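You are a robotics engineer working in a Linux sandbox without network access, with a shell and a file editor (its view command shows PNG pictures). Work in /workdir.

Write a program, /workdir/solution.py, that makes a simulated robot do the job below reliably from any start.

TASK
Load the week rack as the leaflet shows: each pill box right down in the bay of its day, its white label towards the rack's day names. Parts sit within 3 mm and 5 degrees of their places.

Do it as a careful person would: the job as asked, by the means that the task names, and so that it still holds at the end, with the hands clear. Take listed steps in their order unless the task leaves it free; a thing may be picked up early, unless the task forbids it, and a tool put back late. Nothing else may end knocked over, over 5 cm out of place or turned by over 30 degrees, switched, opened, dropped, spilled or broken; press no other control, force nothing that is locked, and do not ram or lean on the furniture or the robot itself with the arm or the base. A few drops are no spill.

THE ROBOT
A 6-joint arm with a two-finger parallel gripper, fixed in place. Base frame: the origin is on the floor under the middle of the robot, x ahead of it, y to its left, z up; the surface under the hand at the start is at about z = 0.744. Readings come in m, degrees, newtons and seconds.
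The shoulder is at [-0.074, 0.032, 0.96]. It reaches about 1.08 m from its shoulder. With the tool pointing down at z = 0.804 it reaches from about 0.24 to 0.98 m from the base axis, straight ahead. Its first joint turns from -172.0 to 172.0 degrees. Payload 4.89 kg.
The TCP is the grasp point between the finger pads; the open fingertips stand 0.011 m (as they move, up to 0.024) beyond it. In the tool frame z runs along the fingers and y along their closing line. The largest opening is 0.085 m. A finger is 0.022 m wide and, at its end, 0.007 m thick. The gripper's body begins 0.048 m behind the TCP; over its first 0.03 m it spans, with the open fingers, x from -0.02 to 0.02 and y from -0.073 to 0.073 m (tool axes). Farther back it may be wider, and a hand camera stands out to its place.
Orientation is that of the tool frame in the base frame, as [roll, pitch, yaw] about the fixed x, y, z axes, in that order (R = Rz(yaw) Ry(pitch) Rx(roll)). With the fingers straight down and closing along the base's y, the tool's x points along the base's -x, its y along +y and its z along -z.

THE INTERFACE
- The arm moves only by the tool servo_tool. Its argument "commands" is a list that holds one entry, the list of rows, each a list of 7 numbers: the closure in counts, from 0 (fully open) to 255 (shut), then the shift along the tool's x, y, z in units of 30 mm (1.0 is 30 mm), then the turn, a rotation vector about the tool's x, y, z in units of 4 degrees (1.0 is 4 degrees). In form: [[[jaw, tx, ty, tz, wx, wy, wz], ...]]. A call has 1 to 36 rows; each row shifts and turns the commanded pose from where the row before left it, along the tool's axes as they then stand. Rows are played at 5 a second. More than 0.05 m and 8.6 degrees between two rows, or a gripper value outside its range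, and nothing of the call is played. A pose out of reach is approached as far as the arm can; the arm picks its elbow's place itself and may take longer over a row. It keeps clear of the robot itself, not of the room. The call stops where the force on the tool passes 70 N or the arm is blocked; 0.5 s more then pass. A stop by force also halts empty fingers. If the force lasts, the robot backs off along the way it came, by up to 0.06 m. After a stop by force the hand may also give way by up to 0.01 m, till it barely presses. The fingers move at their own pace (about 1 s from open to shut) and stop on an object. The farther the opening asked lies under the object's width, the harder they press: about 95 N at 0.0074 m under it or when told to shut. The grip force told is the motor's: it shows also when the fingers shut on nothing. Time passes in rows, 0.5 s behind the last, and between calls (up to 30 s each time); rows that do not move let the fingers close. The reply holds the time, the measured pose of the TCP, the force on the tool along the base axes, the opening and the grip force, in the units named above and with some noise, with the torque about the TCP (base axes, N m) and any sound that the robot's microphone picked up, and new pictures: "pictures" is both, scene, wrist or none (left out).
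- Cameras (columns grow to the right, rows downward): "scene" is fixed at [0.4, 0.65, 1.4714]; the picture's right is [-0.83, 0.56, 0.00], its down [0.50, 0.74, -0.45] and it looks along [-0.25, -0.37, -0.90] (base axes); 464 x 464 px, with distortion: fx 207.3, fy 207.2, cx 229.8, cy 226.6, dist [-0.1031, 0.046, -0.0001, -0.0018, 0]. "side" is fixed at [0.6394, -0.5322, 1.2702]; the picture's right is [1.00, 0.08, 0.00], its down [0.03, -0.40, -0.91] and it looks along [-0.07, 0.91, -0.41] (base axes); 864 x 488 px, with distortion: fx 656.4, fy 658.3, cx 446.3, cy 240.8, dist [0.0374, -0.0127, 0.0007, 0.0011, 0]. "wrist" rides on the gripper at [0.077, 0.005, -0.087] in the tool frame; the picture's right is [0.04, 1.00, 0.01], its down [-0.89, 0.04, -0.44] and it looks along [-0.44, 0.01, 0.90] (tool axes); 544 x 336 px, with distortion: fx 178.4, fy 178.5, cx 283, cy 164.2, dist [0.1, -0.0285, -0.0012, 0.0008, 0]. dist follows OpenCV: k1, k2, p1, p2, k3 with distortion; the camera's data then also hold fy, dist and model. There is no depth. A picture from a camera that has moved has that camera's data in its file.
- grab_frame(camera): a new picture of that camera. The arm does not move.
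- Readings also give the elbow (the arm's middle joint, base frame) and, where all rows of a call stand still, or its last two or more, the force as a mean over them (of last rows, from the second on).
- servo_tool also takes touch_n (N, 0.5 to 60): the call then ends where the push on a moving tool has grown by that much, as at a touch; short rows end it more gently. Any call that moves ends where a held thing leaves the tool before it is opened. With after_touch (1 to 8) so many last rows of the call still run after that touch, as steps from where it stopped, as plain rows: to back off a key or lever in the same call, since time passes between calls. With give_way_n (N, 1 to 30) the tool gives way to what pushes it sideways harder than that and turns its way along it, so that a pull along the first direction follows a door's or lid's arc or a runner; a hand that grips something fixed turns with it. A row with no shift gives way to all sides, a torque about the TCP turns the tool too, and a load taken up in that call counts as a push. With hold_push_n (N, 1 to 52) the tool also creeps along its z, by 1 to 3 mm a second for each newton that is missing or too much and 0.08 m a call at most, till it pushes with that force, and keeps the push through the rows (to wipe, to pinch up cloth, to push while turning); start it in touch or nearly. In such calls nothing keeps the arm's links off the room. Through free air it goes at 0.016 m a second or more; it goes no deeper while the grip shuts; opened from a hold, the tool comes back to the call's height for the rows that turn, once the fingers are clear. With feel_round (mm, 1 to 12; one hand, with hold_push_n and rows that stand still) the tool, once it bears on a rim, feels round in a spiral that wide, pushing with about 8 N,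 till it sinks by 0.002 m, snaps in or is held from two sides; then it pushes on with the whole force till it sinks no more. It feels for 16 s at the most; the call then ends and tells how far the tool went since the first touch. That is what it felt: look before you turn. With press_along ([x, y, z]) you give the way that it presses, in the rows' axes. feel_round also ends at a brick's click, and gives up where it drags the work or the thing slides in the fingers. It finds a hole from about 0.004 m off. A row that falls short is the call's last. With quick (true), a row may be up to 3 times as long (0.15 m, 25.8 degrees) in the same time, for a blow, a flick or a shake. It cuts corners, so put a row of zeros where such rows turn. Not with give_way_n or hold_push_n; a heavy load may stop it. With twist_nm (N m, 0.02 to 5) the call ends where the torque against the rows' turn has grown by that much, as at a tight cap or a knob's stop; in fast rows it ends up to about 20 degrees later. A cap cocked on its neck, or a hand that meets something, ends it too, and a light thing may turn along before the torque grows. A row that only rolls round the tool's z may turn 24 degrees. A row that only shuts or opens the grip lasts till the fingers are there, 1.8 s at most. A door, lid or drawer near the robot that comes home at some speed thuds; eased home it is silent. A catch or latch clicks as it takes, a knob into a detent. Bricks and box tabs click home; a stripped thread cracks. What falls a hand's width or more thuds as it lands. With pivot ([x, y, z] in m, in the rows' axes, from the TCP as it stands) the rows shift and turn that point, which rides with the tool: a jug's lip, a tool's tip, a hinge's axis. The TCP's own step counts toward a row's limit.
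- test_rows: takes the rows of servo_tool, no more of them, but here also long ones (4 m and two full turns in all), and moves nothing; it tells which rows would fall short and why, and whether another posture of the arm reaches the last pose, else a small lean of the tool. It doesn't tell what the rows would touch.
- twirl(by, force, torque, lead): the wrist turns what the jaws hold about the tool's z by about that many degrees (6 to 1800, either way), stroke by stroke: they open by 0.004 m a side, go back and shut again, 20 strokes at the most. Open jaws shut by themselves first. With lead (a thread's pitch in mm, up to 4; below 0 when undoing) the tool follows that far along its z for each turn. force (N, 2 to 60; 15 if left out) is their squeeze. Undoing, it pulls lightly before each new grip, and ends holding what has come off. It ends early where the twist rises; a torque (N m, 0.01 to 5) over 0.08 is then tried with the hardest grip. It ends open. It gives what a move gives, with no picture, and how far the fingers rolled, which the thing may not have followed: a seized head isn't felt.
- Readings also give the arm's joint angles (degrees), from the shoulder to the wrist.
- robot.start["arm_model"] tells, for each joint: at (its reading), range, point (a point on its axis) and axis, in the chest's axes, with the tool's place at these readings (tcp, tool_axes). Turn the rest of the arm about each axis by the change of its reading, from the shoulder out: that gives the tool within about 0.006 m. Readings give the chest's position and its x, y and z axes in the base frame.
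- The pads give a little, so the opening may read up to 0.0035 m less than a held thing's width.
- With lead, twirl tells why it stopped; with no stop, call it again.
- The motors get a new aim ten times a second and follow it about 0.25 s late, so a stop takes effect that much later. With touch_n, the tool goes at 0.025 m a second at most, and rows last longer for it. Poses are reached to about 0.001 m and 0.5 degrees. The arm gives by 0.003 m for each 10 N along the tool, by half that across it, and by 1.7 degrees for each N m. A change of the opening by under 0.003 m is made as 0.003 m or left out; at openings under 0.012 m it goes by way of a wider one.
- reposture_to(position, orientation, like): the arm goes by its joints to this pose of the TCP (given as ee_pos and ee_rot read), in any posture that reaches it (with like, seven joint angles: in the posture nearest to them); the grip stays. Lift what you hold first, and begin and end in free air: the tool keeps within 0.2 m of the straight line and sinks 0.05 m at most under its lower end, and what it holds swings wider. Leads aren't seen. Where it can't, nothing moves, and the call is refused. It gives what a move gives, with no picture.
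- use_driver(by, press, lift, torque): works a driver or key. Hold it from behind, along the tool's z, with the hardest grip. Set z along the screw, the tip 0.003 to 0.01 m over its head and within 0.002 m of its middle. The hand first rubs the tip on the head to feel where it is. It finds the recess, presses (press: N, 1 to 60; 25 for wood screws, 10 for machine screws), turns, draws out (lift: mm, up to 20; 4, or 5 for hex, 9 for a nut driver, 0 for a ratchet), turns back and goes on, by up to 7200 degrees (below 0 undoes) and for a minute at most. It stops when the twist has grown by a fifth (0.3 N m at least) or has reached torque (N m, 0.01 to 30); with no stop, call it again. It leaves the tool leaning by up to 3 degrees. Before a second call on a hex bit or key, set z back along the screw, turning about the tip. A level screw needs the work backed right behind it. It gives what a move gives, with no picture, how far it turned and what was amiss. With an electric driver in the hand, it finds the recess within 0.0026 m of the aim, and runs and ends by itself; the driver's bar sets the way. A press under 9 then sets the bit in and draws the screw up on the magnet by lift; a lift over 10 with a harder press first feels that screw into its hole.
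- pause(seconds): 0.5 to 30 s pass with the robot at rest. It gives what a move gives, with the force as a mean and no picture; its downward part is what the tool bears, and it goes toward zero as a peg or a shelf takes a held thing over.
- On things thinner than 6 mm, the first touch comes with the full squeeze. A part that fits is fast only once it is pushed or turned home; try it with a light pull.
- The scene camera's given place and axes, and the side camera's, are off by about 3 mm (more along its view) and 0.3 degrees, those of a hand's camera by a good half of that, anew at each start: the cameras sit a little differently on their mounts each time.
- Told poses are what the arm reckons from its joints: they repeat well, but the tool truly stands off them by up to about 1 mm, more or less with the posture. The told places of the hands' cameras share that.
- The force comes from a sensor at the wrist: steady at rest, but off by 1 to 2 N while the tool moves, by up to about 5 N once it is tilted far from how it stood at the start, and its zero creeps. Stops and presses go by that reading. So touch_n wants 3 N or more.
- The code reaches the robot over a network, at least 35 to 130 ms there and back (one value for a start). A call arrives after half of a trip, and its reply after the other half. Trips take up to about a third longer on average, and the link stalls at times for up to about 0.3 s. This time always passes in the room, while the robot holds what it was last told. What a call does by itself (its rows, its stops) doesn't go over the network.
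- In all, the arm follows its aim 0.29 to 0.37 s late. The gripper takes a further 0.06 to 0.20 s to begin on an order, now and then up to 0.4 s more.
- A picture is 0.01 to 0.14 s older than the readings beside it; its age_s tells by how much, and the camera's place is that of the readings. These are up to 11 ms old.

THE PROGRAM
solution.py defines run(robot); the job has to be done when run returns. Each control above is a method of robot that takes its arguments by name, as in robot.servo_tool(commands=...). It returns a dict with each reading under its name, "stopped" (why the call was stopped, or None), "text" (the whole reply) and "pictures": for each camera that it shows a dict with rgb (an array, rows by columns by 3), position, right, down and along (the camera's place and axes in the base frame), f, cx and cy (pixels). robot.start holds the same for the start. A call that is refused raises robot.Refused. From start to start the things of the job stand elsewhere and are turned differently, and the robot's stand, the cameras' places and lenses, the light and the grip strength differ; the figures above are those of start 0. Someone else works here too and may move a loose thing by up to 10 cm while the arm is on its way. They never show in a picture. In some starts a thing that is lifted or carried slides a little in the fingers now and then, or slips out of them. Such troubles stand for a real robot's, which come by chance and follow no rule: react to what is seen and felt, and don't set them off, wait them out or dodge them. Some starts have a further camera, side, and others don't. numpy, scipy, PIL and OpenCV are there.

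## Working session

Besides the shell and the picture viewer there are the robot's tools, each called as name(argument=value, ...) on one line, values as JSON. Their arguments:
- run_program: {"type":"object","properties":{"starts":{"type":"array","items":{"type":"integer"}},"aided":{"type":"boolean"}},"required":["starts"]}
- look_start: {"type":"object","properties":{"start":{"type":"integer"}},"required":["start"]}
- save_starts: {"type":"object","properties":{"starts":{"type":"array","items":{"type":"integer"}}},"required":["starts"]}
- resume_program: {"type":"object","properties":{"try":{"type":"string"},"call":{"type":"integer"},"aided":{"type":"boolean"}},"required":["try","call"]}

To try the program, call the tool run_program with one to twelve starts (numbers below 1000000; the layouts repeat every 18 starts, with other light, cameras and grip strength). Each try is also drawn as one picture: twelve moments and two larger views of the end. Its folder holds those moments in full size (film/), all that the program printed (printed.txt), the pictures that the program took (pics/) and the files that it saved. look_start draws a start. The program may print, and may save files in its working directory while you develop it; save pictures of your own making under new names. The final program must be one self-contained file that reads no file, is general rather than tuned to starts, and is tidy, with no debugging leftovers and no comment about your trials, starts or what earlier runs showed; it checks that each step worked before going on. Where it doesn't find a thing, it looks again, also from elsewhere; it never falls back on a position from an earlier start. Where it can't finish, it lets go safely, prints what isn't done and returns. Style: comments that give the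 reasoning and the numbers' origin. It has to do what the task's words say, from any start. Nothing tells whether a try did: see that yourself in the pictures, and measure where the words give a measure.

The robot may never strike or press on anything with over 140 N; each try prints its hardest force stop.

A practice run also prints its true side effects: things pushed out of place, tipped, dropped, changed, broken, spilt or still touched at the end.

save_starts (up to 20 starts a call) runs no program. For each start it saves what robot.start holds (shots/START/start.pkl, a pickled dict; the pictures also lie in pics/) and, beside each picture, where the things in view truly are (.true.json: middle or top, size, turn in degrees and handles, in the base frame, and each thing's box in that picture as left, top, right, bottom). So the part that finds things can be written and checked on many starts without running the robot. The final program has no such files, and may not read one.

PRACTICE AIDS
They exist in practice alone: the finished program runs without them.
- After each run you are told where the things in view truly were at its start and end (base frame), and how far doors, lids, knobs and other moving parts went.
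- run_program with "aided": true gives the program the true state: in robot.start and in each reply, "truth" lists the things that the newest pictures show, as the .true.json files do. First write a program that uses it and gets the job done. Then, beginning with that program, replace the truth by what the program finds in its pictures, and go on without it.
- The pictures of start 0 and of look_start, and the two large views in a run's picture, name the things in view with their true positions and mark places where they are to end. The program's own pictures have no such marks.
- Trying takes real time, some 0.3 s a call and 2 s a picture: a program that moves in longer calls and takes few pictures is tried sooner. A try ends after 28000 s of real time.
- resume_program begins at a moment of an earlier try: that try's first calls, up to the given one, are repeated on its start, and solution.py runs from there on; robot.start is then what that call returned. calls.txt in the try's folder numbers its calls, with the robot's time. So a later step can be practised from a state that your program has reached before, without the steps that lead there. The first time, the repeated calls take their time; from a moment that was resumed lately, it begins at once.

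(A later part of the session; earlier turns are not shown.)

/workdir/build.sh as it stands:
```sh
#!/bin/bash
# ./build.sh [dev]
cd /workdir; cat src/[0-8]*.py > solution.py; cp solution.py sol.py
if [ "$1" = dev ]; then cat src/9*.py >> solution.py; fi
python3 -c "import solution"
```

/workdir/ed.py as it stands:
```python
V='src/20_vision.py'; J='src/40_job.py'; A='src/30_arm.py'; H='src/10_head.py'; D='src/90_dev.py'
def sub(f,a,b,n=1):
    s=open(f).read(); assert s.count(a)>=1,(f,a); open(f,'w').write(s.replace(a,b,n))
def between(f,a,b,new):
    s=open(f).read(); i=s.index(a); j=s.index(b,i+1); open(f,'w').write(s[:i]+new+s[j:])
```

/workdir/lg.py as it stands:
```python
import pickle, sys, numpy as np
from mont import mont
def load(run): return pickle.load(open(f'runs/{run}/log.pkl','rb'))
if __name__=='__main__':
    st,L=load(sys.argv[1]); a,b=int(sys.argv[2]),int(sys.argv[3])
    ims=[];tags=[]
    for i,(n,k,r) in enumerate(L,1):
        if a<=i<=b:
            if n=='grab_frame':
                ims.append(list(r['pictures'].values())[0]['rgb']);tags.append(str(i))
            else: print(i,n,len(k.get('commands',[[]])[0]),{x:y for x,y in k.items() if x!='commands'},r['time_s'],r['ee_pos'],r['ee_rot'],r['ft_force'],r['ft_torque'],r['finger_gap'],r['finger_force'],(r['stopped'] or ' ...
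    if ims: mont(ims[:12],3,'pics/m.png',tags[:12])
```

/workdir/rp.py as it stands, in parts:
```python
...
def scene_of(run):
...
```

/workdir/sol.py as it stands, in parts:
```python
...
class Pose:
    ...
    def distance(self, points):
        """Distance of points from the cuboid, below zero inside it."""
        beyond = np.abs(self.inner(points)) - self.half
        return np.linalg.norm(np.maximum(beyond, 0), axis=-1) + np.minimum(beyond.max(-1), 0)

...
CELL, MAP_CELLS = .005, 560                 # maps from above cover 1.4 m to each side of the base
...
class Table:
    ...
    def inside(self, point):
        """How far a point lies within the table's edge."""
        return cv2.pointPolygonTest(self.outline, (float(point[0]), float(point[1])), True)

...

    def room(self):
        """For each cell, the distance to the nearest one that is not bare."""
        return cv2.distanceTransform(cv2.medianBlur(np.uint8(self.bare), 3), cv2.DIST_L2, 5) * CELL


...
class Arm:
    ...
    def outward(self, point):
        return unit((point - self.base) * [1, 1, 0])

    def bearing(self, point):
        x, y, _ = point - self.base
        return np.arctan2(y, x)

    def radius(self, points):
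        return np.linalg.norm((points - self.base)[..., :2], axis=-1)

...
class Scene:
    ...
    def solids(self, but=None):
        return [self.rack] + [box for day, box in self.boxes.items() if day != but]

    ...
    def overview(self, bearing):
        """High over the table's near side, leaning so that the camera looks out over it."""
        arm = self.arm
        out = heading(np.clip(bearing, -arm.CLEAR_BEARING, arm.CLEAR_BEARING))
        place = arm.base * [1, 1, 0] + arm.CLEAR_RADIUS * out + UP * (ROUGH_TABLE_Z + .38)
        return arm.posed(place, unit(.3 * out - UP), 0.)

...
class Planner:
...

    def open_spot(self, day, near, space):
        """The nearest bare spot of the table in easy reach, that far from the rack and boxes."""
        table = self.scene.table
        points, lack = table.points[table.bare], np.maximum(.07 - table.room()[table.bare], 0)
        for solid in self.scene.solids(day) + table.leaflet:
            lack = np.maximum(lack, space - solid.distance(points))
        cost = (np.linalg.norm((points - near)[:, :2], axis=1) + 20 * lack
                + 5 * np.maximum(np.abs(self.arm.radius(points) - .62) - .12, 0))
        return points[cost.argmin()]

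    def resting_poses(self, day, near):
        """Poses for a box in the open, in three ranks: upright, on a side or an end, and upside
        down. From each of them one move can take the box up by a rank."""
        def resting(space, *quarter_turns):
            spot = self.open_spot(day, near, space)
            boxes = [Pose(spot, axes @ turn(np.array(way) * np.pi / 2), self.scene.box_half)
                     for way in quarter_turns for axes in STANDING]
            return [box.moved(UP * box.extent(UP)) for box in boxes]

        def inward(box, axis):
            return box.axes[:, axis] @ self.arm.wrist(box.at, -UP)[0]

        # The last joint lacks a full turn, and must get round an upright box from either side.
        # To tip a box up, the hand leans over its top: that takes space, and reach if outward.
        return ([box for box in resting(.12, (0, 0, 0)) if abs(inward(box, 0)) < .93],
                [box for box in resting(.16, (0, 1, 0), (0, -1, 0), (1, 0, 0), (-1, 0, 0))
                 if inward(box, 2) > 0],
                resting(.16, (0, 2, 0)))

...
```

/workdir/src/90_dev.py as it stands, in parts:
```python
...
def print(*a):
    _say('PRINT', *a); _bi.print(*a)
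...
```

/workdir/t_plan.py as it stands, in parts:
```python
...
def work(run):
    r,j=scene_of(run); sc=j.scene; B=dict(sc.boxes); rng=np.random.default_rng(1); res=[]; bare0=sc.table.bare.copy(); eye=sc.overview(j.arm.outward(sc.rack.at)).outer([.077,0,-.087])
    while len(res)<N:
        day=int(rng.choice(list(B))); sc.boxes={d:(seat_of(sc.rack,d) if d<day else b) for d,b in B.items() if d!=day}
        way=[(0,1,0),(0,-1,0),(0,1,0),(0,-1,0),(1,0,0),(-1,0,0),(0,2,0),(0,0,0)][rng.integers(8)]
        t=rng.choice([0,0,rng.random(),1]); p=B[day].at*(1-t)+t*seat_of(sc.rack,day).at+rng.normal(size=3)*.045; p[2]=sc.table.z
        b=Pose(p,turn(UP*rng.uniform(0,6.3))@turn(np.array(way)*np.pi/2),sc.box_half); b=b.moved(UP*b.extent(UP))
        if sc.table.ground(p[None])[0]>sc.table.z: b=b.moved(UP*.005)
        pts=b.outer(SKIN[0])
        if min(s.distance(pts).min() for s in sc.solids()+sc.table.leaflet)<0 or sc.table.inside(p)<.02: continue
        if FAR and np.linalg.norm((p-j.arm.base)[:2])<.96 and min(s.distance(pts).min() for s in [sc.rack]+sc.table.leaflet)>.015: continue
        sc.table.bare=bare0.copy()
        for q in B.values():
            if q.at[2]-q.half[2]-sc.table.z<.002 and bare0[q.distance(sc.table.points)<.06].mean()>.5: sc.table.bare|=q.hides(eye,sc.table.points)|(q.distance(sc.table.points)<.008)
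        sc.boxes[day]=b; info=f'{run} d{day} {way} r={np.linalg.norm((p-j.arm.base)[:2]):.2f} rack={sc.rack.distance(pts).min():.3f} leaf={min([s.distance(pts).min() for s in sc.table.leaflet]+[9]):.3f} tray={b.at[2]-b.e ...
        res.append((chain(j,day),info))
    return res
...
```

run_program(starts=[41,42,43,44,45,46,47,48,50,51,52,53], aided=true)

```text
start 41: the program ran to its end; ended at 412 s after 206 calls; force stops 0; side effects: none; picture: runs/014_start41/film.png
truly, at the start (base frame, m): week rack middle [0.55, 0.608, 0.748], turned -21.0 degrees; monday pill box middle [0.702, 0.334, 0.766], turned -27.0 degrees; tuesday pill box middle [0.271, 0.808, 0.766], turned -21.0 degrees; wednesday pill box middle [0.413, 0.764, 0.761], turned -69.0 degrees; thursday pill box middle [0.668, 0.508, 0.761], turned 143.0 degrees; friday pill box middle [0.306, 0.92, 0.766], turned 135.0 degrees; saturday pill box middle [0.218, 0.86, 0.766], turned 73.0 degrees; sunday pill box middle [0.796, 0.354, 0.766], turned -89.0 degrees
truly, at the end (base frame, m): week rack middle [0.55, 0.608, 0.748], turned -21.0 degrees; monday pill box middle [0.471, 0.654, 0.77], turned -21.0 degrees; tuesday pill box middle [0.499, 0.643, 0.77], turned -22.0 degrees; wednesday pill box middle [0.527, 0.632, 0.77], turned -21.0 degrees; thursday pill box middle [0.555, 0.621, 0.77], turned -21.0 degrees; friday pill box middle [0.583, 0.61, 0.77], turned -22.0 degrees; saturday pill box middle [0.611, 0.599, 0.77], turned -22.0 degrees; sunday pill box middle [0.639, 0.588, 0.77], turned -22.0 degrees; chemist tray middle [0.737, 0.346, 0.738], turned -66.0 degrees; pill rack leaflet middle [0.738, 0.809, 0.865], turned -47.0 degrees
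All seven boxes are right down in their bays.

start 42: the program ran to its end; ended at 373 s after 192 calls; force stops 0; side effects: none; picture: runs/014_start42/film.png
truly, at the start (base frame, m): week rack middle [0.501, 0.484, 0.748], turned -52.0 degrees; monday pill box middle [0.829, 0.216, 0.762], turned 7.0 degrees; tuesday pill box middle [0.277, 0.877, 0.762], turned 138.0 degrees; wednesday pill box middle [0.348, 0.708, 0.767], turned -10.0 degrees; thursday pill box middle [0.72, 0.309, 0.767], turned -159.0 degrees; friday pill box middle [0.292, 0.651, 0.767], turned 172.0 degrees; saturday pill box middle [0.759, 0.424, 0.767], turned -32.0 degrees; sunday pill box middle [0.329, 0.796, 0.767], turned 31.0 degrees
truly, at the end (base frame, m): week rack middle [0.502, 0.485, 0.748], turned -52.0 degrees; monday pill box middle [0.457, 0.563, 0.77], turned -52.0 degrees; tuesday pill box middle [0.476, 0.54, 0.77], turned -52.0 degrees; wednesday pill box middle [0.494, 0.517, 0.77], turned -52.0 degrees; thursday pill box middle [0.513, 0.493, 0.77], turned -52.0 degrees; friday pill box middle [0.531, 0.47, 0.77], turned -52.0 degrees; saturday pill box middle [0.549, 0.446, 0.77], turned -52.0 degrees; sunday pill box middle [0.568, 0.423, 0.77], turned -52.0 degrees; chemist tray middle [0.731, 0.36, 0.739], turned -38.0 degrees; pill box tray middle [0.305, 0.717, 0.739], turned -58.0 degrees
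All seven boxes are right down in their bays.

start 43: the program ran to its end; ended at 561 s after 264 calls; force stops 0; side effects: none; picture: runs/014_start43/film.png
truly, at the start (base frame, m): week rack middle [0.44, 0.716, 0.748], turned -128.0 degrees; monday pill box middle [0.875, 0.486, 0.761], turned 44.0 degrees; tuesday pill box middle [0.203, 0.797, 0.766], turned -139.0 degrees; wednesday pill box middle [0.363, 0.813, 0.761], turned -58.0 degrees; thursday pill box middle [0.156, 0.86, 0.766], turned -115.0 degrees; friday pill box middle [0.692, 0.537, 0.766], turned -101.0 degrees; saturday pill box middle [0.671, 0.436, 0.766], turned 8.0 degrees; sunday pill box middle [0.179, 0.961, 0.766], turned -151.0 degrees
truly, at the end (base frame, m): week rack middle [0.44, 0.716, 0.748], turned -128.0 degrees; monday pill box middle [0.503, 0.776, 0.769], turned -129.0 degrees; tuesday pill box middle [0.485, 0.753, 0.769], turned -128.0 degrees; wednesday pill box middle [0.468, 0.731, 0.769], turned -128.0 degrees; thursday pill box middle [0.45, 0.708, 0.769], turned -128.0 degrees; friday pill box middle [0.432, 0.685, 0.769], turned -128.0 degrees; saturday pill box middle [0.415, 0.663, 0.769], turned -128.0 degrees; sunday pill box middle [0.397, 0.64, 0.769], turned -128.0 degrees; pill rack leaflet middle [0.665, 0.851, 0.866], turned -45.0 degrees; pill box tray middle [0.19, 0.862, 0.739], turned -36.0 degrees; chemist tray middle [0.699, 0.47, 0.739], turned -31.0 degrees
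Sunday's box: it slipped out of the fingers
Sunday's box: it slipped out of the fingers
Sunday's box: it does not show in the fingers as expected
All seven boxes are right down in their bays.

start 44: the program ran to its end; ended at 478 s after 233 calls; force stops 0; side effects: none; picture: runs/014_start44/film.png
truly, at the start (base frame, m): week rack middle [0.451, 0.632, 0.746], turned 9.0 degrees; monday pill box middle [0.297, 0.963, 0.764], turned -121.0 degrees; tuesday pill box middle [0.797, 0.431, 0.764], turned 170.0 degrees; wednesday pill box middle [0.189, 0.874, 0.764], turned 78.0 degrees; thursday pill box middle [0.658, 0.653, 0.759], turned 175.0 degrees; friday pill box middle [0.252, 0.854, 0.764], turned -133.0 degrees; saturday pill box middle [0.757, 0.514, 0.764], turned 44.0 degrees; sunday pill box middle [0.236, 0.973, 0.764], turned 143.0 degrees
truly, at the end (base frame, m): week rack middle [0.452, 0.632, 0.746], turned 9.0 degrees; monday pill box middle [0.364, 0.633, 0.768], turned 9.0 degrees; tuesday pill box middle [0.393, 0.637, 0.767], turned 9.0 degrees; wednesday pill box middle [0.421, 0.641, 0.767], turned 9.0 degrees; thursday pill box middle [0.45, 0.646, 0.767], turned 9.0 degrees; friday pill box middle [0.478, 0.65, 0.767], turned 9.0 degrees; saturday pill box middle [0.507, 0.655, 0.767], turned 9.0 degrees; sunday pill box middle [0.535, 0.659, 0.767], turned 9.0 degrees
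Wednesday's box: the fingers did not get down to it
All seven boxes are right down in their bays.

start 45: the program ran to its end; ended at 387 s after 193 calls; force stops 0; side effects: none; picture: runs/014_start45/film.png
truly, at the start (base frame, m): week rack middle [0.575, 0.443, 0.764], turned 54.0 degrees; monday pill box middle [0.371, 0.867, 0.783], turned 36.0 degrees; tuesday pill box middle [0.746, 0.221, 0.783], turned 53.0 degrees; wednesday pill box middle [0.51, 0.692, 0.777], turned -159.0 degrees; thursday pill box middle [0.732, 0.408, 0.777], turned -175.0 degrees; friday pill box middle [0.323, 0.838, 0.783], turned -60.0 degrees; saturday pill box middle [0.848, 0.321, 0.783], turned 21.0 degrees; sunday pill box middle [0.426, 0.794, 0.783], turned 162.0 degrees; chemist tray middle [0.809, 0.241, 0.755], turned -56.0 degrees
truly, at the end (base frame, m): week rack middle [0.575, 0.443, 0.764], turned 54.0 degrees; monday pill box middle [0.511, 0.377, 0.786], turned 54.0 degrees; tuesday pill box middle [0.528, 0.402, 0.786], turned 55.0 degrees; wednesday pill box middle [0.546, 0.427, 0.786], turned 55.0 degrees; thursday pill box middle [0.564, 0.451, 0.786], turned 54.0 degrees; friday pill box middle [0.582, 0.476, 0.786], turned 54.0 degrees; saturday pill box middle [0.599, 0.501, 0.786], turned 54.0 degrees; sunday pill box middle [0.617, 0.526, 0.786], turned 54.0 degrees; chemist tray middle [0.809, 0.241, 0.755], turned -56.0 degrees
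All seven boxes are right down in their bays.

start 46: the program ran to its end; ended at 425 s after 204 calls; force stops 0; side effects: none; picture: runs/014_start46/film.png
truly, at the start (base frame, m): week rack middle [0.503, 0.664, 0.758], turned -166.0 degrees; monday pill box middle [0.892, 0.367, 0.772], turned -63.0 degrees; tuesday pill box middle [0.31, 0.847, 0.777], turned 43.0 degrees; wednesday pill box middle [0.298, 0.771, 0.777], turned 49.0 degrees; thursday pill box middle [0.227, 0.842, 0.777], turned 178.0 degrees; friday pill box middle [0.318, 0.689, 0.772], turned 85.0 degrees; saturday pill box middle [0.653, 0.47, 0.777], turned -156.0 degrees; sunday pill box middle [0.765, 0.492, 0.777], turned -123.0 degrees; pill box tray middle [0.262, 0.82, 0.75], turned -89.0 degrees
truly, at the end (base frame, m): week rack middle [0.503, 0.664, 0.758], turned -166.0 degrees; monday pill box middle [0.591, 0.672, 0.78], turned -166.0 degrees; tuesday pill box middle [0.563, 0.665, 0.78], turned -166.0 degrees; wednesday pill box middle [0.534, 0.658, 0.78], turned -166.0 degrees; thursday pill box middle [0.506, 0.651, 0.78], turned -166.0 degrees; friday pill box middle [0.478, 0.644, 0.78], turned -166.0 degrees; saturday pill box middle [0.449, 0.637, 0.78], turned -165.0 degrees; sunday pill box middle [0.421, 0.63, 0.78], turned -166.0 degrees; chemist tray middle [0.699, 0.469, 0.75], turned -52.0 degrees; pill box tray middle [0.262, 0.82, 0.75], turned -89.0 degrees; pill rack leaflet middle [0.743, 0.781, 0.876], turned -51.0 degrees
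All seven boxes are right down in their bays.

start 47: the program ran to its end; ended at 458 s after 219 calls; force stops 0; side effects: none; picture: runs/014_start47/film.png
truly, at the start (base frame, m): week rack middle [0.642, 0.578, 0.764], turned 39.0 degrees; monday pill box middle [0.428, 0.806, 0.783], turned 64.0 degrees; tuesday pill box middle [0.852, 0.207, 0.783], turned -124.0 degrees; wednesday pill box middle [0.498, 0.754, 0.783], turned -102.0 degrees; thursday pill box middle [0.783, 0.276, 0.783], turned -118.0 degrees; friday pill box middle [0.532, 0.658, 0.778], turned -75.0 degrees; saturday pill box middle [0.74, 0.236, 0.783], turned -59.0 degrees; sunday pill box middle [0.515, 0.81, 0.783], turned -34.0 degrees; pill box tray middle [0.45, 0.78, 0.755], turned -66.0 degrees
truly, at the end (base frame, m): week rack middle [0.641, 0.577, 0.764], turned 39.0 degrees; monday pill box middle [0.561, 0.53, 0.787], turned 39.0 degrees; tuesday pill box middle [0.585, 0.549, 0.787], turned 38.0 degrees; wednesday pill box middle [0.609, 0.569, 0.787], turned 38.0 degrees; thursday pill box middle [0.633, 0.588, 0.787], turned 39.0 degrees; friday pill box middle [0.657, 0.607, 0.787], turned 39.0 degrees; saturday pill box middle [0.68, 0.627, 0.787], turned 39.0 degrees; sunday pill box middle [0.705, 0.646, 0.787], turned 39.0 degrees; pill box tray middle [0.45, 0.78, 0.755], turned -66.0 degrees; pill rack leaflet middle [0.879, 0.687, 0.881], turned -58.0 degrees; chemist tray middle [0.806, 0.237, 0.755], turned -69.0 degrees
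Monday's box: it slipped out of the fingers
All seven boxes are right down in their bays.

start 48: the program ran to its end; ended at 400 s after 206 calls; force stops 0; side effects: none; picture: runs/014_start48/film.png
truly, at the start (base frame, m): week rack middle [0.544, 0.614, 0.755], turned -26.0 degrees; monday pill box middle [0.909, 0.346, 0.769], turned 57.0 degrees; tuesday pill box middle [0.339, 0.842, 0.774], turned -76.0 degrees; wednesday pill box middle [0.49, 0.798, 0.769], turned 95.0 degrees; thursday pill box middle [0.456, 0.886, 0.774], turned 109.0 degrees; friday pill box middle [0.441, 0.747, 0.769], turned 118.0 degrees; saturday pill box middle [0.787, 0.483, 0.774], turned -173.0 degrees; sunday pill box middle [0.71, 0.379, 0.774], turned 55.0 degrees
truly, at the end (base frame, m): week rack middle [0.545, 0.615, 0.755], turned -26.0 degrees; monday pill box middle [0.469, 0.667, 0.778], turned -27.0 degrees; tuesday pill box middle [0.496, 0.654, 0.778], turned -26.0 degrees; wednesday pill box middle [0.524, 0.641, 0.778], turned -27.0 degrees; thursday pill box middle [0.551, 0.627, 0.778], turned -27.0 degrees; friday pill box middle [0.578, 0.614, 0.778], turned -26.0 degrees; saturday pill box middle [0.605, 0.6, 0.778], turned -27.0 degrees; sunday pill box middle [0.632, 0.587, 0.778], turned -26.0 degrees; chemist tray middle [0.723, 0.424, 0.746], turned -71.0 degrees; pill rack leaflet middle [0.8, 0.755, 0.872], turned -54.0 degrees
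truly, parts that move: white card box lid flap turns from 90 (shut) to 0 (open) degrees: 0 at the start, 0 to 0 on the way, 0 at the end
All seven boxes are right down in their bays.

start 50: the program ran to its end; ended at 435 s after 211 calls; force stops 0; side effects: none; picture: runs/014_start50/film.png
truly, at the start (base frame, m): week rack middle [0.404, 0.637, 0.764], turned -6.0 degrees; monday pill box middle [0.759, 0.509, 0.778], turned -126.0 degrees; tuesday pill box middle [0.238, 0.829, 0.783], turned -157.0 degrees; wednesday pill box middle [0.304, 0.876, 0.783], turned 127.0 degrees; thursday pill box middle [0.617, 0.583, 0.778], turned -118.0 degrees; friday pill box middle [0.186, 0.876, 0.783], turned -70.0 degrees; saturday pill box middle [0.578, 0.396, 0.783], turned -78.0 degrees; sunday pill box middle [0.266, 0.959, 0.783], turned -2.0 degrees; chemist tray middle [0.626, 0.392, 0.755], turned -41.0 degrees
truly, at the end (base frame, m): week rack middle [0.404, 0.637, 0.764], turned -6.0 degrees; monday pill box middle [0.315, 0.661, 0.787], turned -6.0 degrees; tuesday pill box middle [0.345, 0.658, 0.787], turned -6.0 degrees; wednesday pill box middle [0.376, 0.655, 0.788], turned -6.0 degrees; thursday pill box middle [0.406, 0.651, 0.787], turned -6.0 degrees; friday pill box middle [0.436, 0.648, 0.787], turned -6.0 degrees; saturday pill box middle [0.467, 0.644, 0.787], turned -6.0 degrees; sunday pill box middle [0.497, 0.641, 0.787], turned -6.0 degrees; chemist tray middle [0.626, 0.392, 0.755], turned -41.0 degrees; pill rack leaflet middle [0.647, 0.799, 0.881], turned -27.0 degrees; pill box tray middle [0.265, 0.885, 0.755], turned -62.0 degrees
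All seven boxes are right down in their bays.

start 51: the program ran to its end; ended at 601 s after 262 calls; force stops 0; side effects: none; picture: runs/014_start51/film.png
truly, at the start (base frame, m): week rack middle [0.507, 0.517, 0.762], turned -53.0 degrees; monday pill box middle [0.743, 0.359, 0.781], turned 137.0 degrees; tuesday pill box middle [0.662, 0.281, 0.781], turned -95.0 degrees; wednesday pill box middle [0.346, 0.659, 0.781], turned 178.0 degrees; thursday pill box middle [0.263, 0.7, 0.781], turned -110.0 degrees; friday pill box middle [0.373, 0.724, 0.781], turned 179.0 degrees; saturday pill box middle [0.688, 0.392, 0.781], turned 163.0 degrees; sunday pill box middle [0.345, 0.925, 0.776], turned -124.0 degrees
truly, at the end (base frame, m): week rack middle [0.507, 0.516, 0.762], turned -53.0 degrees; monday pill box middle [0.465, 0.597, 0.785], turned -53.0 degrees; tuesday pill box middle [0.482, 0.573, 0.785], turned -52.0 degrees; wednesday pill box middle [0.5, 0.549, 0.785], turned -53.0 degrees; thursday pill box middle [0.519, 0.525, 0.785], turned -52.0 degrees; friday pill box middle [0.537, 0.501, 0.785], turned -53.0 degrees; saturday pill box middle [0.555, 0.477, 0.785], turned -53.0 degrees; sunday pill box middle [0.573, 0.453, 0.785], turned -53.0 degrees; chemist tray middle [0.7, 0.348, 0.753], turned -53.0 degrees; pill box tray middle [0.305, 0.712, 0.753], turned -32.0 degrees; pill rack leaflet middle [0.732, 0.697, 0.879], turned -45.0 degrees
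Saturday's box: it slipped out of the fingers
Saturday's box: it slipped out of the fingers
All seven boxes are right down in their bays.

start 52: the program ran to its end; ended at 463 s after 224 calls; force stops 0; side effects: none; picture: runs/014_start52/film.png
truly, at the start (base frame, m): week rack middle [0.353, 0.753, 0.756], turned -113.0 degrees; monday pill box middle [0.198, 0.923, 0.775], turned 78.0 degrees; tuesday pill box middle [0.646, 0.512, 0.775], turned -33.0 degrees; wednesday pill box middle [0.182, 0.859, 0.775], turned -171.0 degrees; thursday pill box middle [0.592, 0.651, 0.77], turned -55.0 degrees; friday pill box middle [0.127, 0.993, 0.775], turned 58.0 degrees; saturday pill box middle [0.045, 0.876, 0.775], turned 28.0 degrees; sunday pill box middle [0.758, 0.476, 0.775], turned -172.0 degrees
truly, at the end (base frame, m): week rack middle [0.353, 0.753, 0.756], turned -113.0 degrees; monday pill box middle [0.4, 0.83, 0.778], turned -113.0 degrees; tuesday pill box middle [0.389, 0.803, 0.778], turned -113.0 degrees; wednesday pill box middle [0.377, 0.775, 0.778], turned -112.0 degrees; thursday pill box middle [0.366, 0.748, 0.778], turned -113.0 degrees; friday pill box middle [0.354, 0.72, 0.778], turned -112.0 degrees; saturday pill box middle [0.343, 0.693, 0.778], turned -113.0 degrees; sunday pill box middle [0.331, 0.665, 0.778], turned -113.0 degrees; pill box tray middle [0.135, 0.917, 0.747], turned -24.0 degrees; pill rack leaflet middle [0.622, 0.895, 0.874], turned -32.0 degrees
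All seven boxes are right down in their bays.

start 53: the program ran to its end; ended at 392 s after 195 calls; force stops 0; side effects: none; picture: runs/014_start53/film.png
truly, at the start (base frame, m): week rack middle [0.396, 0.604, 0.755], turned 83.0 degrees; monday pill box middle [0.704, 0.491, 0.774], turned 17.0 degrees; tuesday pill box middle [0.048, 0.794, 0.774], turned 133.0 degrees; wednesday pill box middle [0.296, 0.851, 0.769], turned -53.0 degrees; thursday pill box middle [0.599, 0.487, 0.774], turned -126.0 degrees; friday pill box middle [0.16, 0.794, 0.774], turned 109.0 degrees; saturday pill box middle [0.107, 0.907, 0.774], turned -140.0 degrees; sunday pill box middle [0.64, 0.401, 0.774], turned 161.0 degrees
truly, at the end (base frame, m): week rack middle [0.396, 0.604, 0.755], turned 83.0 degrees; monday pill box middle [0.372, 0.52, 0.777], turned 83.0 degrees; tuesday pill box middle [0.376, 0.548, 0.777], turned 84.0 degrees; wednesday pill box middle [0.38, 0.577, 0.777], turned 83.0 degrees; thursday pill box middle [0.383, 0.606, 0.777], turned 83.0 degrees; friday pill box middle [0.387, 0.635, 0.777], turned 83.0 degrees; saturday pill box middle [0.39, 0.663, 0.777], turned 82.0 degrees; sunday pill box middle [0.394, 0.692, 0.777], turned 82.0 degrees; chemist tray middle [0.639, 0.459, 0.747], turned -33.0 degrees
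All seven boxes are right down in their bays.
```

```bash
cd /workdir; grep -n -B14 -A22 "did not get down" runs/014_start44/dev.txt | cut -c1-230; grep -c "press . -> False" runs/014_*/dev.txt; grep -c "shows_seated . -> False" runs/014_*/dev.txt | tr '\n' ' '
```

```text
57-[79] enter_bay 1 -> True <-0.7 0.2 -1.8|-0.0 -0.2 0.1>
58-[81] pressing 1 -> <391.5 636.5 818.2|180.0 0.0 9.5> 
59-[83] check_rack -> True (1, (<450.4 633.2 745.7|0.0 0.0 8.9>, 0.9444, []))
60-[83] refit 1 -> True (1, Found(<391.9 636.6 766.6|-0.0 -0.0 9.3> ov0.64 ed0.83 lb0.75))
61-[83] pressing 1 -> <391.4 636.4 818.5|180.0 0.0 9.4> 
62-[86] STOP {'touch_n': 20.0} stopped in row 16: touch [0.3916, 0.6367, 0.819] [-0.6, 0.3, 1.2] 0.0 35.9 []
63-[88] press 1 -> True 
64-[88] choose_grip 2 True -> (<187.8 879.2 792.1|-180.0 0.0 -101.5>, 0.0467, 0.0537) 
65-[90] refit 4 -> True (1, Found(<253.1 854.0 760.9|0.0 0.0 -133.7> ov0.86 ed0.86 lb0.89))
66-[90] refit 6 -> False (13, Found(<236.1 973.4 762.3|0.0 0.0 142.7> ov0.96 ed0.96 lb0.10))
67-[90] spot 6 -> ([0.2349 0.9753 0.7608]) (12, Found(<236.1 973.6 762.1|0.0 0.0 142.6> ov0.96 ed0.98 lb0.10))
68-[90] refit 2 -> True (1, Found(<189.5 874.2 762.1|0.0 0.0 78.6> ov0.87 ed0.96 lb0.85))
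69-[90] choose_grip 2 True -> (<189.5 874.2 790.0|-180.0 0.0 -101.4>, 0.0467, 0.0587) 
70-[92] STOP {'touch_n': 5.0} stopped in row 6: touch [0.1897, 0.8744, 0.8044] [-0.2, 0.5, 2.0] 0.0592 0.9 []
71:[92] PRINT Wednesday's box: the fingers did not get down to it
72-[96] check_rack -> False (2, (<450.4 633.2 745.7|0.0 0.0 8.9>, 0.0000, None))
73-[96] spot 2 -> () (12, Found(<188.8 874.0 763.1|0.0 0.0 78.1> ov0.88 ed1.00 lb1.00))
74-[96] choose_grip 2 True -> (<188.8 874.0 791.1|-180.0 0.0 -101.9>, 0.0467, 0.0587) 
75-[98] refit 4 -> True (1, Found(<255.4 853.3 761.9|0.0 0.0 -133.1> ov0.88 ed0.83 lb0.88))
76-[98] refit 6 -> False (13, Found(<236.0 974.3 761.4|0.0 0.0 142.6> ov0.96 ed0.98 lb0.00))
77-[98] spot 6 -> ([0.2346 0.9758 0.7608]) (12, Found(<236.0 974.2 761.6|0.0 0.0 142.6> ov0.96 ed0.98 lb0.00))
78-[98] refit 2 -> True (1, Found(<189.1 874.4 762.7|0.0 0.0 78.7> ov0.88 ed0.97 lb1.00))
79-[98] choose_grip 2 True -> (<189.1 874.4 785.7|-180.0 0.0 -101.3>, 0.0467, 0.0537) 
80-[102] choose_target 2 True -> (<419.9 640.8 790.0|179.8 -0.2 -171.0>, True) 
81-[104] measure_held 2 -> None ((1, Found(<419.5 640.2 839.6|0.8 0.6 9.5> ov0.96 ed0.92 lb0.95)), <0.3 -0.1 23.3|-179.6 -0.5 179.5>)
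82-[104] check_rack -> True (1, (<450.6 633.3 745.4|0.0 0.0 9.1>, 0.9583, []))
83-[104] choose_target 2 True -> (<420.1 641.1 789.8|-179.6 0.5 -171.3>, True) 
84-[107] measure_held 2 -> None ((4, Found(<421.7 640.9 794.6|-0.0 -0.9 9.1> ov0.93 ed0.81 lb0.90)), <0.3 -0.1 23.4|-179.6 -0.5 179.5>)
85-[107] check_rack -> True (1, (<450.9 632.9 745.0|0.0 0.0 9.0>, 0.9176, []))
86-[110] measure_held 2 -> None ((4, Found(<421.3 641.2 783.8|0.2 -0.6 9.0> ov0.94 ed0.92 lb0.95)), <0.3 -0.1 23.0|-179.6 -0.5 179.5>)
87-[111] STOP {'touch_n': 20.0} stopped in row 12: touch [0.4213, 0.6411, 0.789] [-0.9, 0.2, 1.4] 0.0469 27.2 []
88-[111] enter_bay 2 -> True <0.9 0.3 -0.0|0.3 0.0 -0.0>
89-[113] pressing 2 -> <420.4 640.5 817.8|-180.0 0.0 -171.6> 
90-[115] check_rack -> True (1, (<450.8 633.1 745.2|0.0 0.0 9.0>, 0.9459, []))
91-[115] refit 2 -> True (1, Found(<421.3 641.0 766.3|0.0 0.0 8.8> ov0.88 ed0.90 lb0.90))
92-[115] pressing 2 -> <420.3 640.7 817.9|-180.0 0.0 -171.5> 
93-[118] STOP {'touch_n': 20.0} stopped in row 16: touch [0.4202, 0.6412, 0.8185] [0.1, 0.4, 1.4] 0.0 36.3 []
runs/014_start41/dev.txt:0
runs/014_start42/dev.txt:0
runs/014_start43/dev.txt:0
runs/014_start44/dev.txt:0
runs/014_start45/dev.txt:0
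runs/014_start46/dev.txt:0
runs/014_start47/dev.txt:0
runs/014_start48/dev.txt:0
runs/014_start50/dev.txt:0
runs/014_start51/dev.txt:0
runs/014_start52/dev.txt:0
runs/014_start53/dev.txt:0
runs/014_start41/dev.txt:0 runs/014_start42/dev.txt:0 runs/014_start43/dev.txt:0 runs/014_start44/dev.txt:0 runs/014_start45/dev.txt:0 runs/014_start46/dev.txt:0 runs/014_start47/dev.txt:1 runs/014_start48/dev.txt:0 runs/014_start50/dev.txt:0 runs/014_start51/dev.txt:0 runs/014_start52/dev.txt:0 runs/014_start53/dev.txt:0 
```

```bash
cd /workdir && grep -n -B22 -A8 "does not show in the fingers" runs/014_start43/dev.txt | cut -c1-230; grep -h "sound" runs/014_*/dev.txt | cut -c1-260
```

```text
155-[198] locate6 5 Found(<35.7 785.2 745.9|-128.6 89.0 61.2> ov0.87 ed0.85 lb0.45)
156-[198] inspect 6 -> True (120, <35.7 785.2 745.9|-128.6 90.0 61.2>)
157-[198] choose_grip 6 True -> (<27.6 783.8 759.4|-180.0 -48.0 9.9>, 0.0463, 0.0643) 
158-[200] refit 6 -> True (1, Found(<35.8 785.4 744.7|-128.6 90.0 61.0> ov1.00 ed1.00 lb0.00))
159-[200] choose_grip 6 True -> (<27.7 784.1 758.1|-180.0 -48.0 9.6>, 0.0463, 0.0643) 
160-[204] choose_target 6 True -> (<43.4 727.0 769.2|-179.7 41.9 -75.0>, False) 
161-[206] measure_held 6 -> None ((61, Found(<40.5 740.2 841.9|-0.1 -3.1 104.9> ov0.83 ed1.00 lb0.00)), <-4.3 -0.1 14.5|-179.8 -38.8 -180.0>)
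162-[206] choose_target 6 False -> (<43.1 728.0 769.8|-179.8 38.8 -74.8>, False) 
163-[208] STOP {'touch_n': 5.0} stopped in row 7: the held thing left the tool [0.0429, 0.7278, 0.8235] [-0.3, -0.3, 0.7] 0.0413 0.3 []
164-[208] PRINT Sunday's box: it slipped out of the fingers
165-[212] check_rack -> True (1, (<440.4 714.0 747.4|0.0 0.0 -128.1>, 0.8702, []))
166-[212] spot 6 -> ([0.0468 0.69   0.7638]) (12, Found(<53.8 694.6 767.0|0.0 0.0 28.7> ov0.27 ed0.35 lb0.00))
167-[216] locate6 2 Found(<46.2 692.7 745.1|155.3 -88.2 -40.7> ov0.76 ed0.83 lb0.00)
168-[218] locate6 3 Found(<46.3 692.8 745.3|-174.0 -88.2 -71.3> ov0.83 ed0.86 lb0.70)
169-[220] locate6 4 Found(<46.2 692.8 745.3|155.1 -88.7 -40.4> ov0.71 ed0.85 lb0.70)
170-[220] inspect 6 -> True (90, <46.2 692.8 745.3|155.1 -90.0 -40.4>)
171-[220] choose_grip 6 True -> (<49.6 685.3 758.8|-180.0 -48.0 114.6>, 0.0463, 0.0643) 
172-[223] refit 6 -> True (1, Found(<46.4 692.9 743.4|155.1 -90.0 -41.0> ov0.99 ed0.96 lb0.00))
173-[223] choose_grip 6 True -> (<48.2 688.8 759.5|180.0 24.0 -65.9>, 0.0463, 0.0643) 
174-[225] refit 6 -> True (1, Found(<46.1 693.4 744.3|155.1 -90.0 -40.1> ov0.97 ed0.91 lb0.70))
175-[225] choose_grip 6 True -> (<48.8 687.5 759.2|180.0 36.0 -65.0>, 0.0463, 0.0643) 
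176-[229] choose_target 6 True -> (<56.0 706.0 767.3|179.9 -54.0 -134.8>, False) 
177:[231] PRINT Sunday's box: it does not show in the fingers as expected
178-[231] choose_target 6 -> (<56.0 706.0 767.3|179.9 -54.0 -134.8>, False) 
179-[233] STOP {'touch_n': 5.0} stopped in row 23: touch [0.0565, 0.706, 0.7667] [0.1, 1.1, 2.3] 0.0464 49.7 []
180-[237] check_rack -> True (1, (<440.2 714.1 747.5|0.0 0.0 -128.1>, 0.8750, []))
181-[237] spot 6 -> () (73, Found(<45.5 695.5 758.9|0.0 0.0 43.6> ov0.97 ed0.92 lb0.75))
182-[237] choose_grip 6 True -> (<45.5 695.5 781.7|180.0 0.0 43.6>, 0.0463, 0.0643) 
183-[239] refit 6 -> True (13, Found(<45.7 695.5 760.4|0.0 0.0 44.2> ov0.70 ed0.86 lb1.00))
184-[239] choose_grip 6 True -> (<45.7 695.5 783.3|180.0 0.0 44.2>, 0.0463, 0.0643) 
185-[243] choose_target 6 True -> (<396.6 638.6 791.2|179.9 0.0 -128.0>, True) 
```

View /workdir/runs/014_start43/film.png

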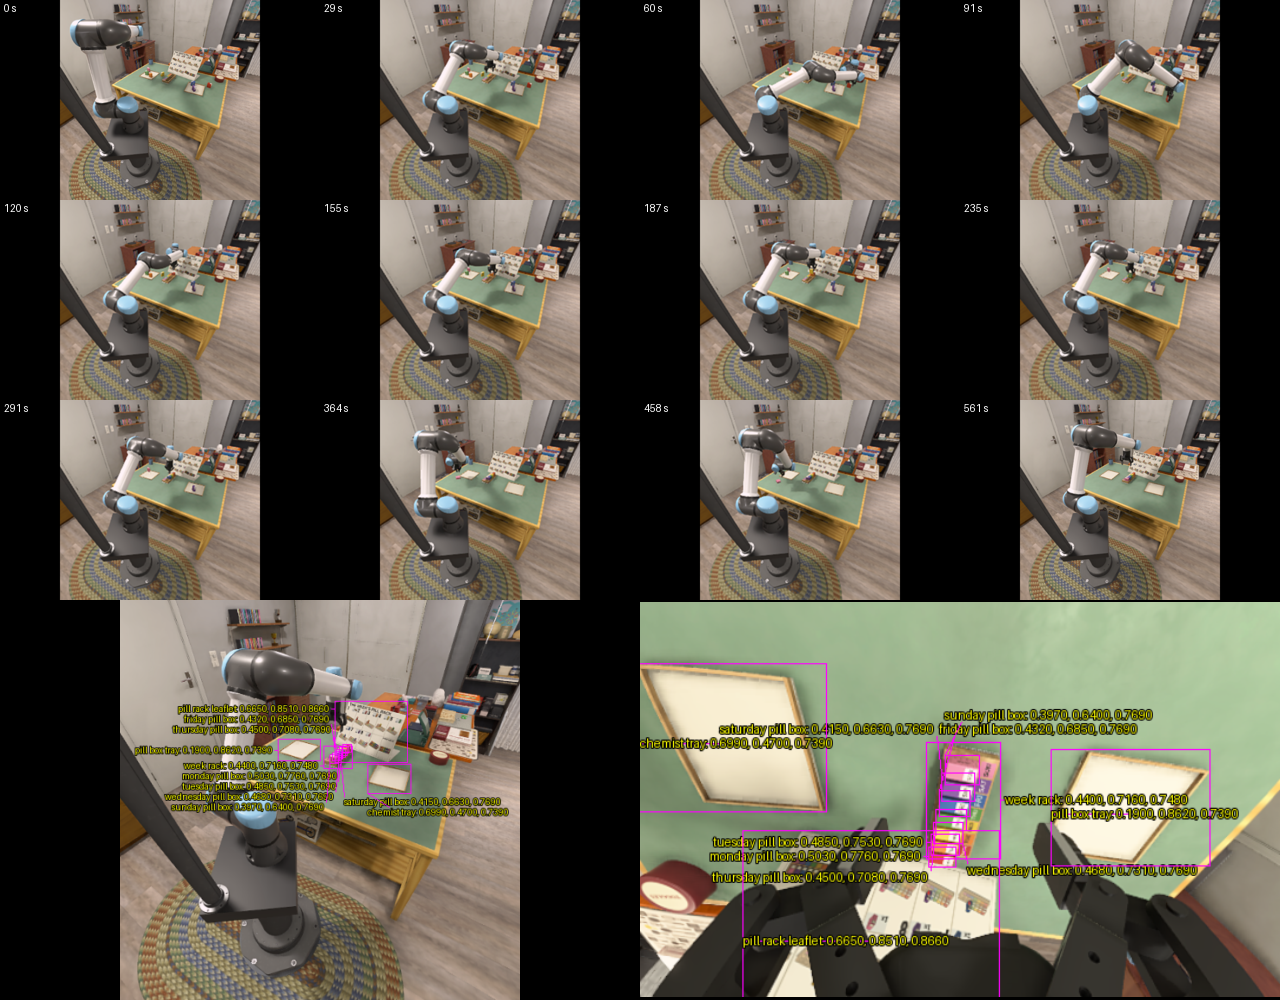

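```bash
cd /workdir && grep -h -B3 -A4 "slipped" runs/014_*/dev.txt | cut -c1-200
```

```text
[179] choose_grip 6 True -> (<180.9 957.5 791.0|180.0 18.0 -61.1>, 0.0241, 0.0421) 
[183] choose_target 6 True -> (<54.1 736.8 786.8|-179.9 18.0 -104.6>, False) 
[184] STOP {} stopped in row 13: the held thing left the tool [0.0539, 0.7377, 0.8686] [0.3, 0.7, 0.3] 0.0189 0.0 []
[184] PRINT Sunday's box: it slipped out of the fingers
[188] check_rack -> True (1, (<440.6 714.2 747.3|0.0 0.0 -128.1>, 0.8707, []))
[188] spot 6 -> ([0.0372 0.7787 0.7638]) (12, Found(<39.4 778.6 770.1|0.0 0.0 100.9> ov0.53 ed0.35 lb0.00))
[192] locate6 2 Found(<34.7 786.7 742.5|137.3 79.9 147.5> ov0.84 ed0.92 lb0.00)
[194] locate6 3 Found(<34.9 785.9 743.8|160.7 84.2 171.0> ov0.87 ed0.91 lb0.00)
--
[206] measure_held 6 -> None ((61, Found(<40.5 740.2 841.9|-0.1 -3.1 104.9> ov0.83 ed1.00 lb0.00)), <-4.3 -0.1 14.5|-179.8 -38.8 -180.0>)
[206] choose_target 6 False -> (<43.1 728.0 769.8|-179.8 38.8 -74.8>, False) 
[208] STOP {'touch_n': 5.0} stopped in row 7: the held thing left the tool [0.0429, 0.7278, 0.8235] [-0.3, -0.3, 0.7] 0.0413 0.3 []
[208] PRINT Sunday's box: it slipped out of the fingers
[212] check_rack -> True (1, (<440.4 714.0 747.4|0.0 0.0 -128.1>, 0.8702, []))
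[212] spot 6 -> ([0.0468 0.69   0.7638]) (12, Found(<53.8 694.6 767.0|0.0 0.0 28.7> ov0.27 ed0.35 lb0.00))
[216] locate6 2 Found(<46.2 692.7 745.1|155.3 -88.2 -40.7> ov0.76 ed0.83 lb0.00)
[218] locate6 3 Found(<46.3 692.8 745.3|-174.0 -88.2 -71.3> ov0.83 ed0.86 lb0.70)
--
[23] choose_grip 0 True -> (<428.0 806.1 805.6|-180.0 0.0 -116.2>, 0.0494, 0.0674) 
[27] choose_target 0 True -> (<562.1 531.7 810.8|-179.6 0.0 -140.8>, True) 
[28] STOP {} stopped in row 5: the held thing left the tool [0.4671, 0.7258, 0.8858] [0.0, 0.6, 0.1] 0.0444 0.1 []
[28] PRINT Monday's box: it slipped out of the fingers
[32] check_rack -> True (1, (<641.1 580.1 764.0|0.0 0.0 39.1>, 0.9375, []))
[32] spot 0 -> () (12, Found(<435.6 806.9 778.7|0.0 0.0 63.4> ov0.88 ed0.90 lb0.95))
[32] choose_grip 0 True -> (<435.6 806.9 802.8|180.0 0.0 -116.6>, 0.0494, 0.0674) 
[34] refit 2 -> True (1, Found(<497.3 754.3 782.2|0.0 0.0 -102.3> ov0.83 ed0.92 lb1.00))
--
[143] choose_grip 5 True -> (<689.0 392.4 803.4|180.0 0.0 163.1>, 0.0489, 0.0669) 
[147] choose_target 5 True -> (<555.3 476.3 808.2|179.9 0.0 -53.3>, True) 
[148] STOP {} stopped in row 13: the held thing left the tool [0.6197, 0.4356, 0.8824] [0.1, -0.3, -0.4] 0.0429 0.0 []
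[148] PRINT Saturday's box: it slipped out of the fingers
[152] check_rack -> True (1, (<507.1 518.1 760.3|0.0 0.0 -52.9>, 0.8393, []))
[152] spot 5 -> ([0.6777 0.4775 0.7778]) (12, Found(<676.0 475.8 779.1|0.0 0.0 172.9> ov0.55 ed0.41 lb0.15))
[156] locate6 2 Found(<683.0 481.3 765.6|73.3 78.1 -64.0> ov0.93 ed0.97 lb0.00)
[158] locate6 3 Found(<683.3 481.8 764.9|95.6 -78.2 125.9> ov0.93 ed0.90 lb0.00)
--
[178] choose_grip 5 True -> (<549.2 245.6 771.4|180.0 30.0 105.5>, 0.0489, 0.0669) 
[182] choose_target 5 True -> (<560.5 237.2 780.8|179.8 -59.8 165.2>, False) 
[183] STOP {} stopped in row 29: the held thing left the tool [0.5602, 0.2374, 0.8663] [-0.8, 2.3, -2.0] 0.0432 0.0 []
[183] PRINT Saturday's box: it slipped out of the fingers
[187] check_rack -> True (1, (<507.7 520.8 760.1|0.0 0.0 -52.8>, 0.7917, []))
[187] spot 5 -> ([0.4873 0.2334 0.7778]) (12, Found(<477.0 219.4 782.0|0.0 0.0 -24.9> ov0.36 ed0.24 lb0.05))
[191] locate6 2 Found(<488.6 236.5 758.5|-115.4 88.5 102.3> ov0.92 ed1.00 lb0.00)
[193] locate6 3 Found(<489.1 236.5 759.2|-166.3 -88.6 -155.9> ov0.92 ed0.89 lb0.50)
```

```bash
cd /workdir && cat > t_edge.py <<'E'
from rp import *
import sys,glob
from multiprocessing import Pool
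def work(run):
    r,j=scene_of(run); t=j.scene.table
    held=[(t.inside(x[2]['ee_pos']),j.arm.radius(np.array(x[2]['ee_pos']))) for x in r.L if x[0]=='servo_tool' and x[2]['finger_force']>3 and x[2]['finger_gap']>.01]
    boxes=[t.inside(b.at) for b in j.scene.boxes.values()]
    spots=[t.inside(j.planner.open_spot(d,b.at,s)) for d,b in j.scene.boxes.items() for s in (.12,.16)]
    return run,np.round(min(held),2),round(min(boxes),2),np.round(np.percentile(spots,[0,50]),2)
if __name__=='__main__':
    runs=[r[5:] for r in sorted(sum((glob.glob(f'runs/{a}_*') for a in sys.argv[1:]),[]))]
    for x in Pool(2).map(work,runs,1): print(*x)
E
OMP_NUM_THREADS=1 python3 t_edge.py 013 014
```

```text
013_start19 [0.17 0.89] 0.17 [0.13 0.21]
013_start24 [0.16 0.8 ] 0.16 [0.14 0.15]
013_start25 [0.14 0.74] 0.17 [0.14 0.22]
013_start29 [0.22 0.82] 0.21 [0.11 0.2 ]
013_start30 [0.17 0.92] 0.17 [0.14 0.2 ]
013_start31 [0.19 0.73] 0.23 [0.16 0.19]
013_start32 [0.25 0.89] 0.25 [0.11 0.26]
013_start34 [0.19 0.85] 0.18 [0.12 0.27]
013_start35 [0.22 0.81] 0.22 [0.07 0.23]
013_start36 [0.16 0.86] 0.16 [0.09 0.13]
013_start37 [0.17 0.89] 0.17 [0.13 0.21]
013_start40 [0.12 0.85] 0.11 [0.07 0.21]
014_start41 [0.2  0.82] 0.2 [0.07 0.2 ]
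014_start42 [0.16 0.8 ] 0.16 [0.13 0.15]
014_start43 [0.13 0.74] 0.17 [0.13 0.23]
014_start44 [0.17 0.85] 0.17 [0.14 0.21]
014_start45 [0.21 0.88] 0.21 [0.08 0.23]
014_start46 [0.16 0.91] 0.16 [0.17 0.19]
014_start47 [0.22 0.82] 0.21 [0.11 0.2 ]
014_start48 [0.17 0.92] 0.17 [0.14 0.19]
014_start50 [0.25 0.88] 0.24 [0.11 0.26]
014_start51 [0.16 0.48] 0.23 [0.09 0.19]
014_start52 [0.19 0.88] 0.18 [0.12 0.27]
014_start53 [0.22 0.81] 0.22 [0.07 0.23]
```

```bash
cd /workdir && python3 - <<'E'
from ed import *
between(J,'    def open_spot(self','    def resting_poses','''    def open_spot(self, day, near, space):
        """The nearest spot of the table that is, in order of weight: bare and that far from the
        rack and the boxes, in easy reach, and farther from the edge than a fallen box bounces."""
        table = self.scene.table
        points, lack = table.points[table.bare], np.maximum(.07 - table.depth_in(table.bare), 0)
        for solid in self.scene.solids(day) + table.leaflet:
            lack = np.maximum(lack, space - solid.distance(points))
        cost = (np.linalg.norm((points - near)[:, :2], axis=1) + 20 * lack
                + 5 * np.maximum(np.abs(self.arm.radius(points) - .62) - .12, 0)
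                + 4 * np.maximum(.2 - table.depth_in(table.extent), 0))
        return points[cost.argmin()]

''')
s=open(V).read(); i=s.index('    def room(self):')
open(V,'w').write(s[:i]+'''    def depth_in(self, region):
        """For each bare cell, how far it lies within a region of the map."""
        region = cv2.medianBlur(np.uint8(region), 3)
        return cv2.distanceTransform(region, cv2.DIST_L2, 5)[self.bare] * CELL


''')
sub('t_plan.py','sc.overview(j.arm.outward(sc.rack.at))','sc.overview(j.arm.bearing(sc.rack.at))')
E
./build.sh dev; OMP_NUM_THREADS=1 python3 t_edge.py 013 014 | awk '{print $1,$(NF-2),$(NF-1),$NF}' | tr '\n' ';'; time OMP_NUM_THREADS=1 python3 t_plan.py 8 $(ls runs | grep ^014_)
```

```text
013_start19 0.17 [0.19 0.21];013_start24 0.16 [0.17 0.18];013_start25 0.17 [0.2 0.22];013_start29 0.21 [0.18 0.21];013_start30 0.17 [0.2 0.2];013_start31 [0.18 0.2 ];013_start32 0.25 [0.15 0.26];013_start34 0.18 [0.19 0.27];013_start35 0.22 [0.16 0.23];013_start36 0.16 [0.11 0.19];013_start37 0.17 [0.18 0.21];013_start40 0.11 [0.19 0.21];014_start41 0.2 [0.2 0.23];014_start42 0.16 [0.17 0.18];014_start43 0.17 [0.2 0.23];014_start44 0.17 [0.18 0.21];014_start45 0.21 [0.19 0.23];014_start46 [0.19 0.2 ];014_start47 0.21 [0.18 0.21];014_start48 [0.19 0.2 ];014_start50 0.24 [0.16 0.27];014_start51 [0.18 0.2 ];014_start52 0.18 [0.2 0.27];014_start53 0.22 [0.14 0.23];Counter({3: 52, 2: 41, 1: 3})
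real	3m2.564s
user	5m54.056s
sys	0m2.557s
```

```bash
cd /workdir && time FAR=1 OMP_NUM_THREADS=1 python3 t_plan.py 8 $(ls runs | grep ^014_)
```

```text
Counter({3: 46, 2: 32, 1: 9, 'NONE': 5, 4: 4})
['NONE'] 014_start43 d6 (0, -1, 0) r=1.07 rack=0.317 leaf=0.225 tray=0.000
['NONE'] 014_start43 d6 (0, -1, 0) r=1.00 rack=0.337 leaf=0.287 tray=0.000
['NONE'] 014_start44 d6 (0, -1, 0) r=1.09 rack=0.379 leaf=0.080 tray=0.005
['NONE'] 014_start50 d6 (0, -1, 0) r=1.08 rack=0.322 leaf=0.163 tray=0.000
['NONE'] 014_start51 d6 (0, -1, 0) r=1.06 rack=0.359 leaf=0.212 tray=0.000
real	2m40.163s
user	4m55.609s
sys	0m2.541s
```

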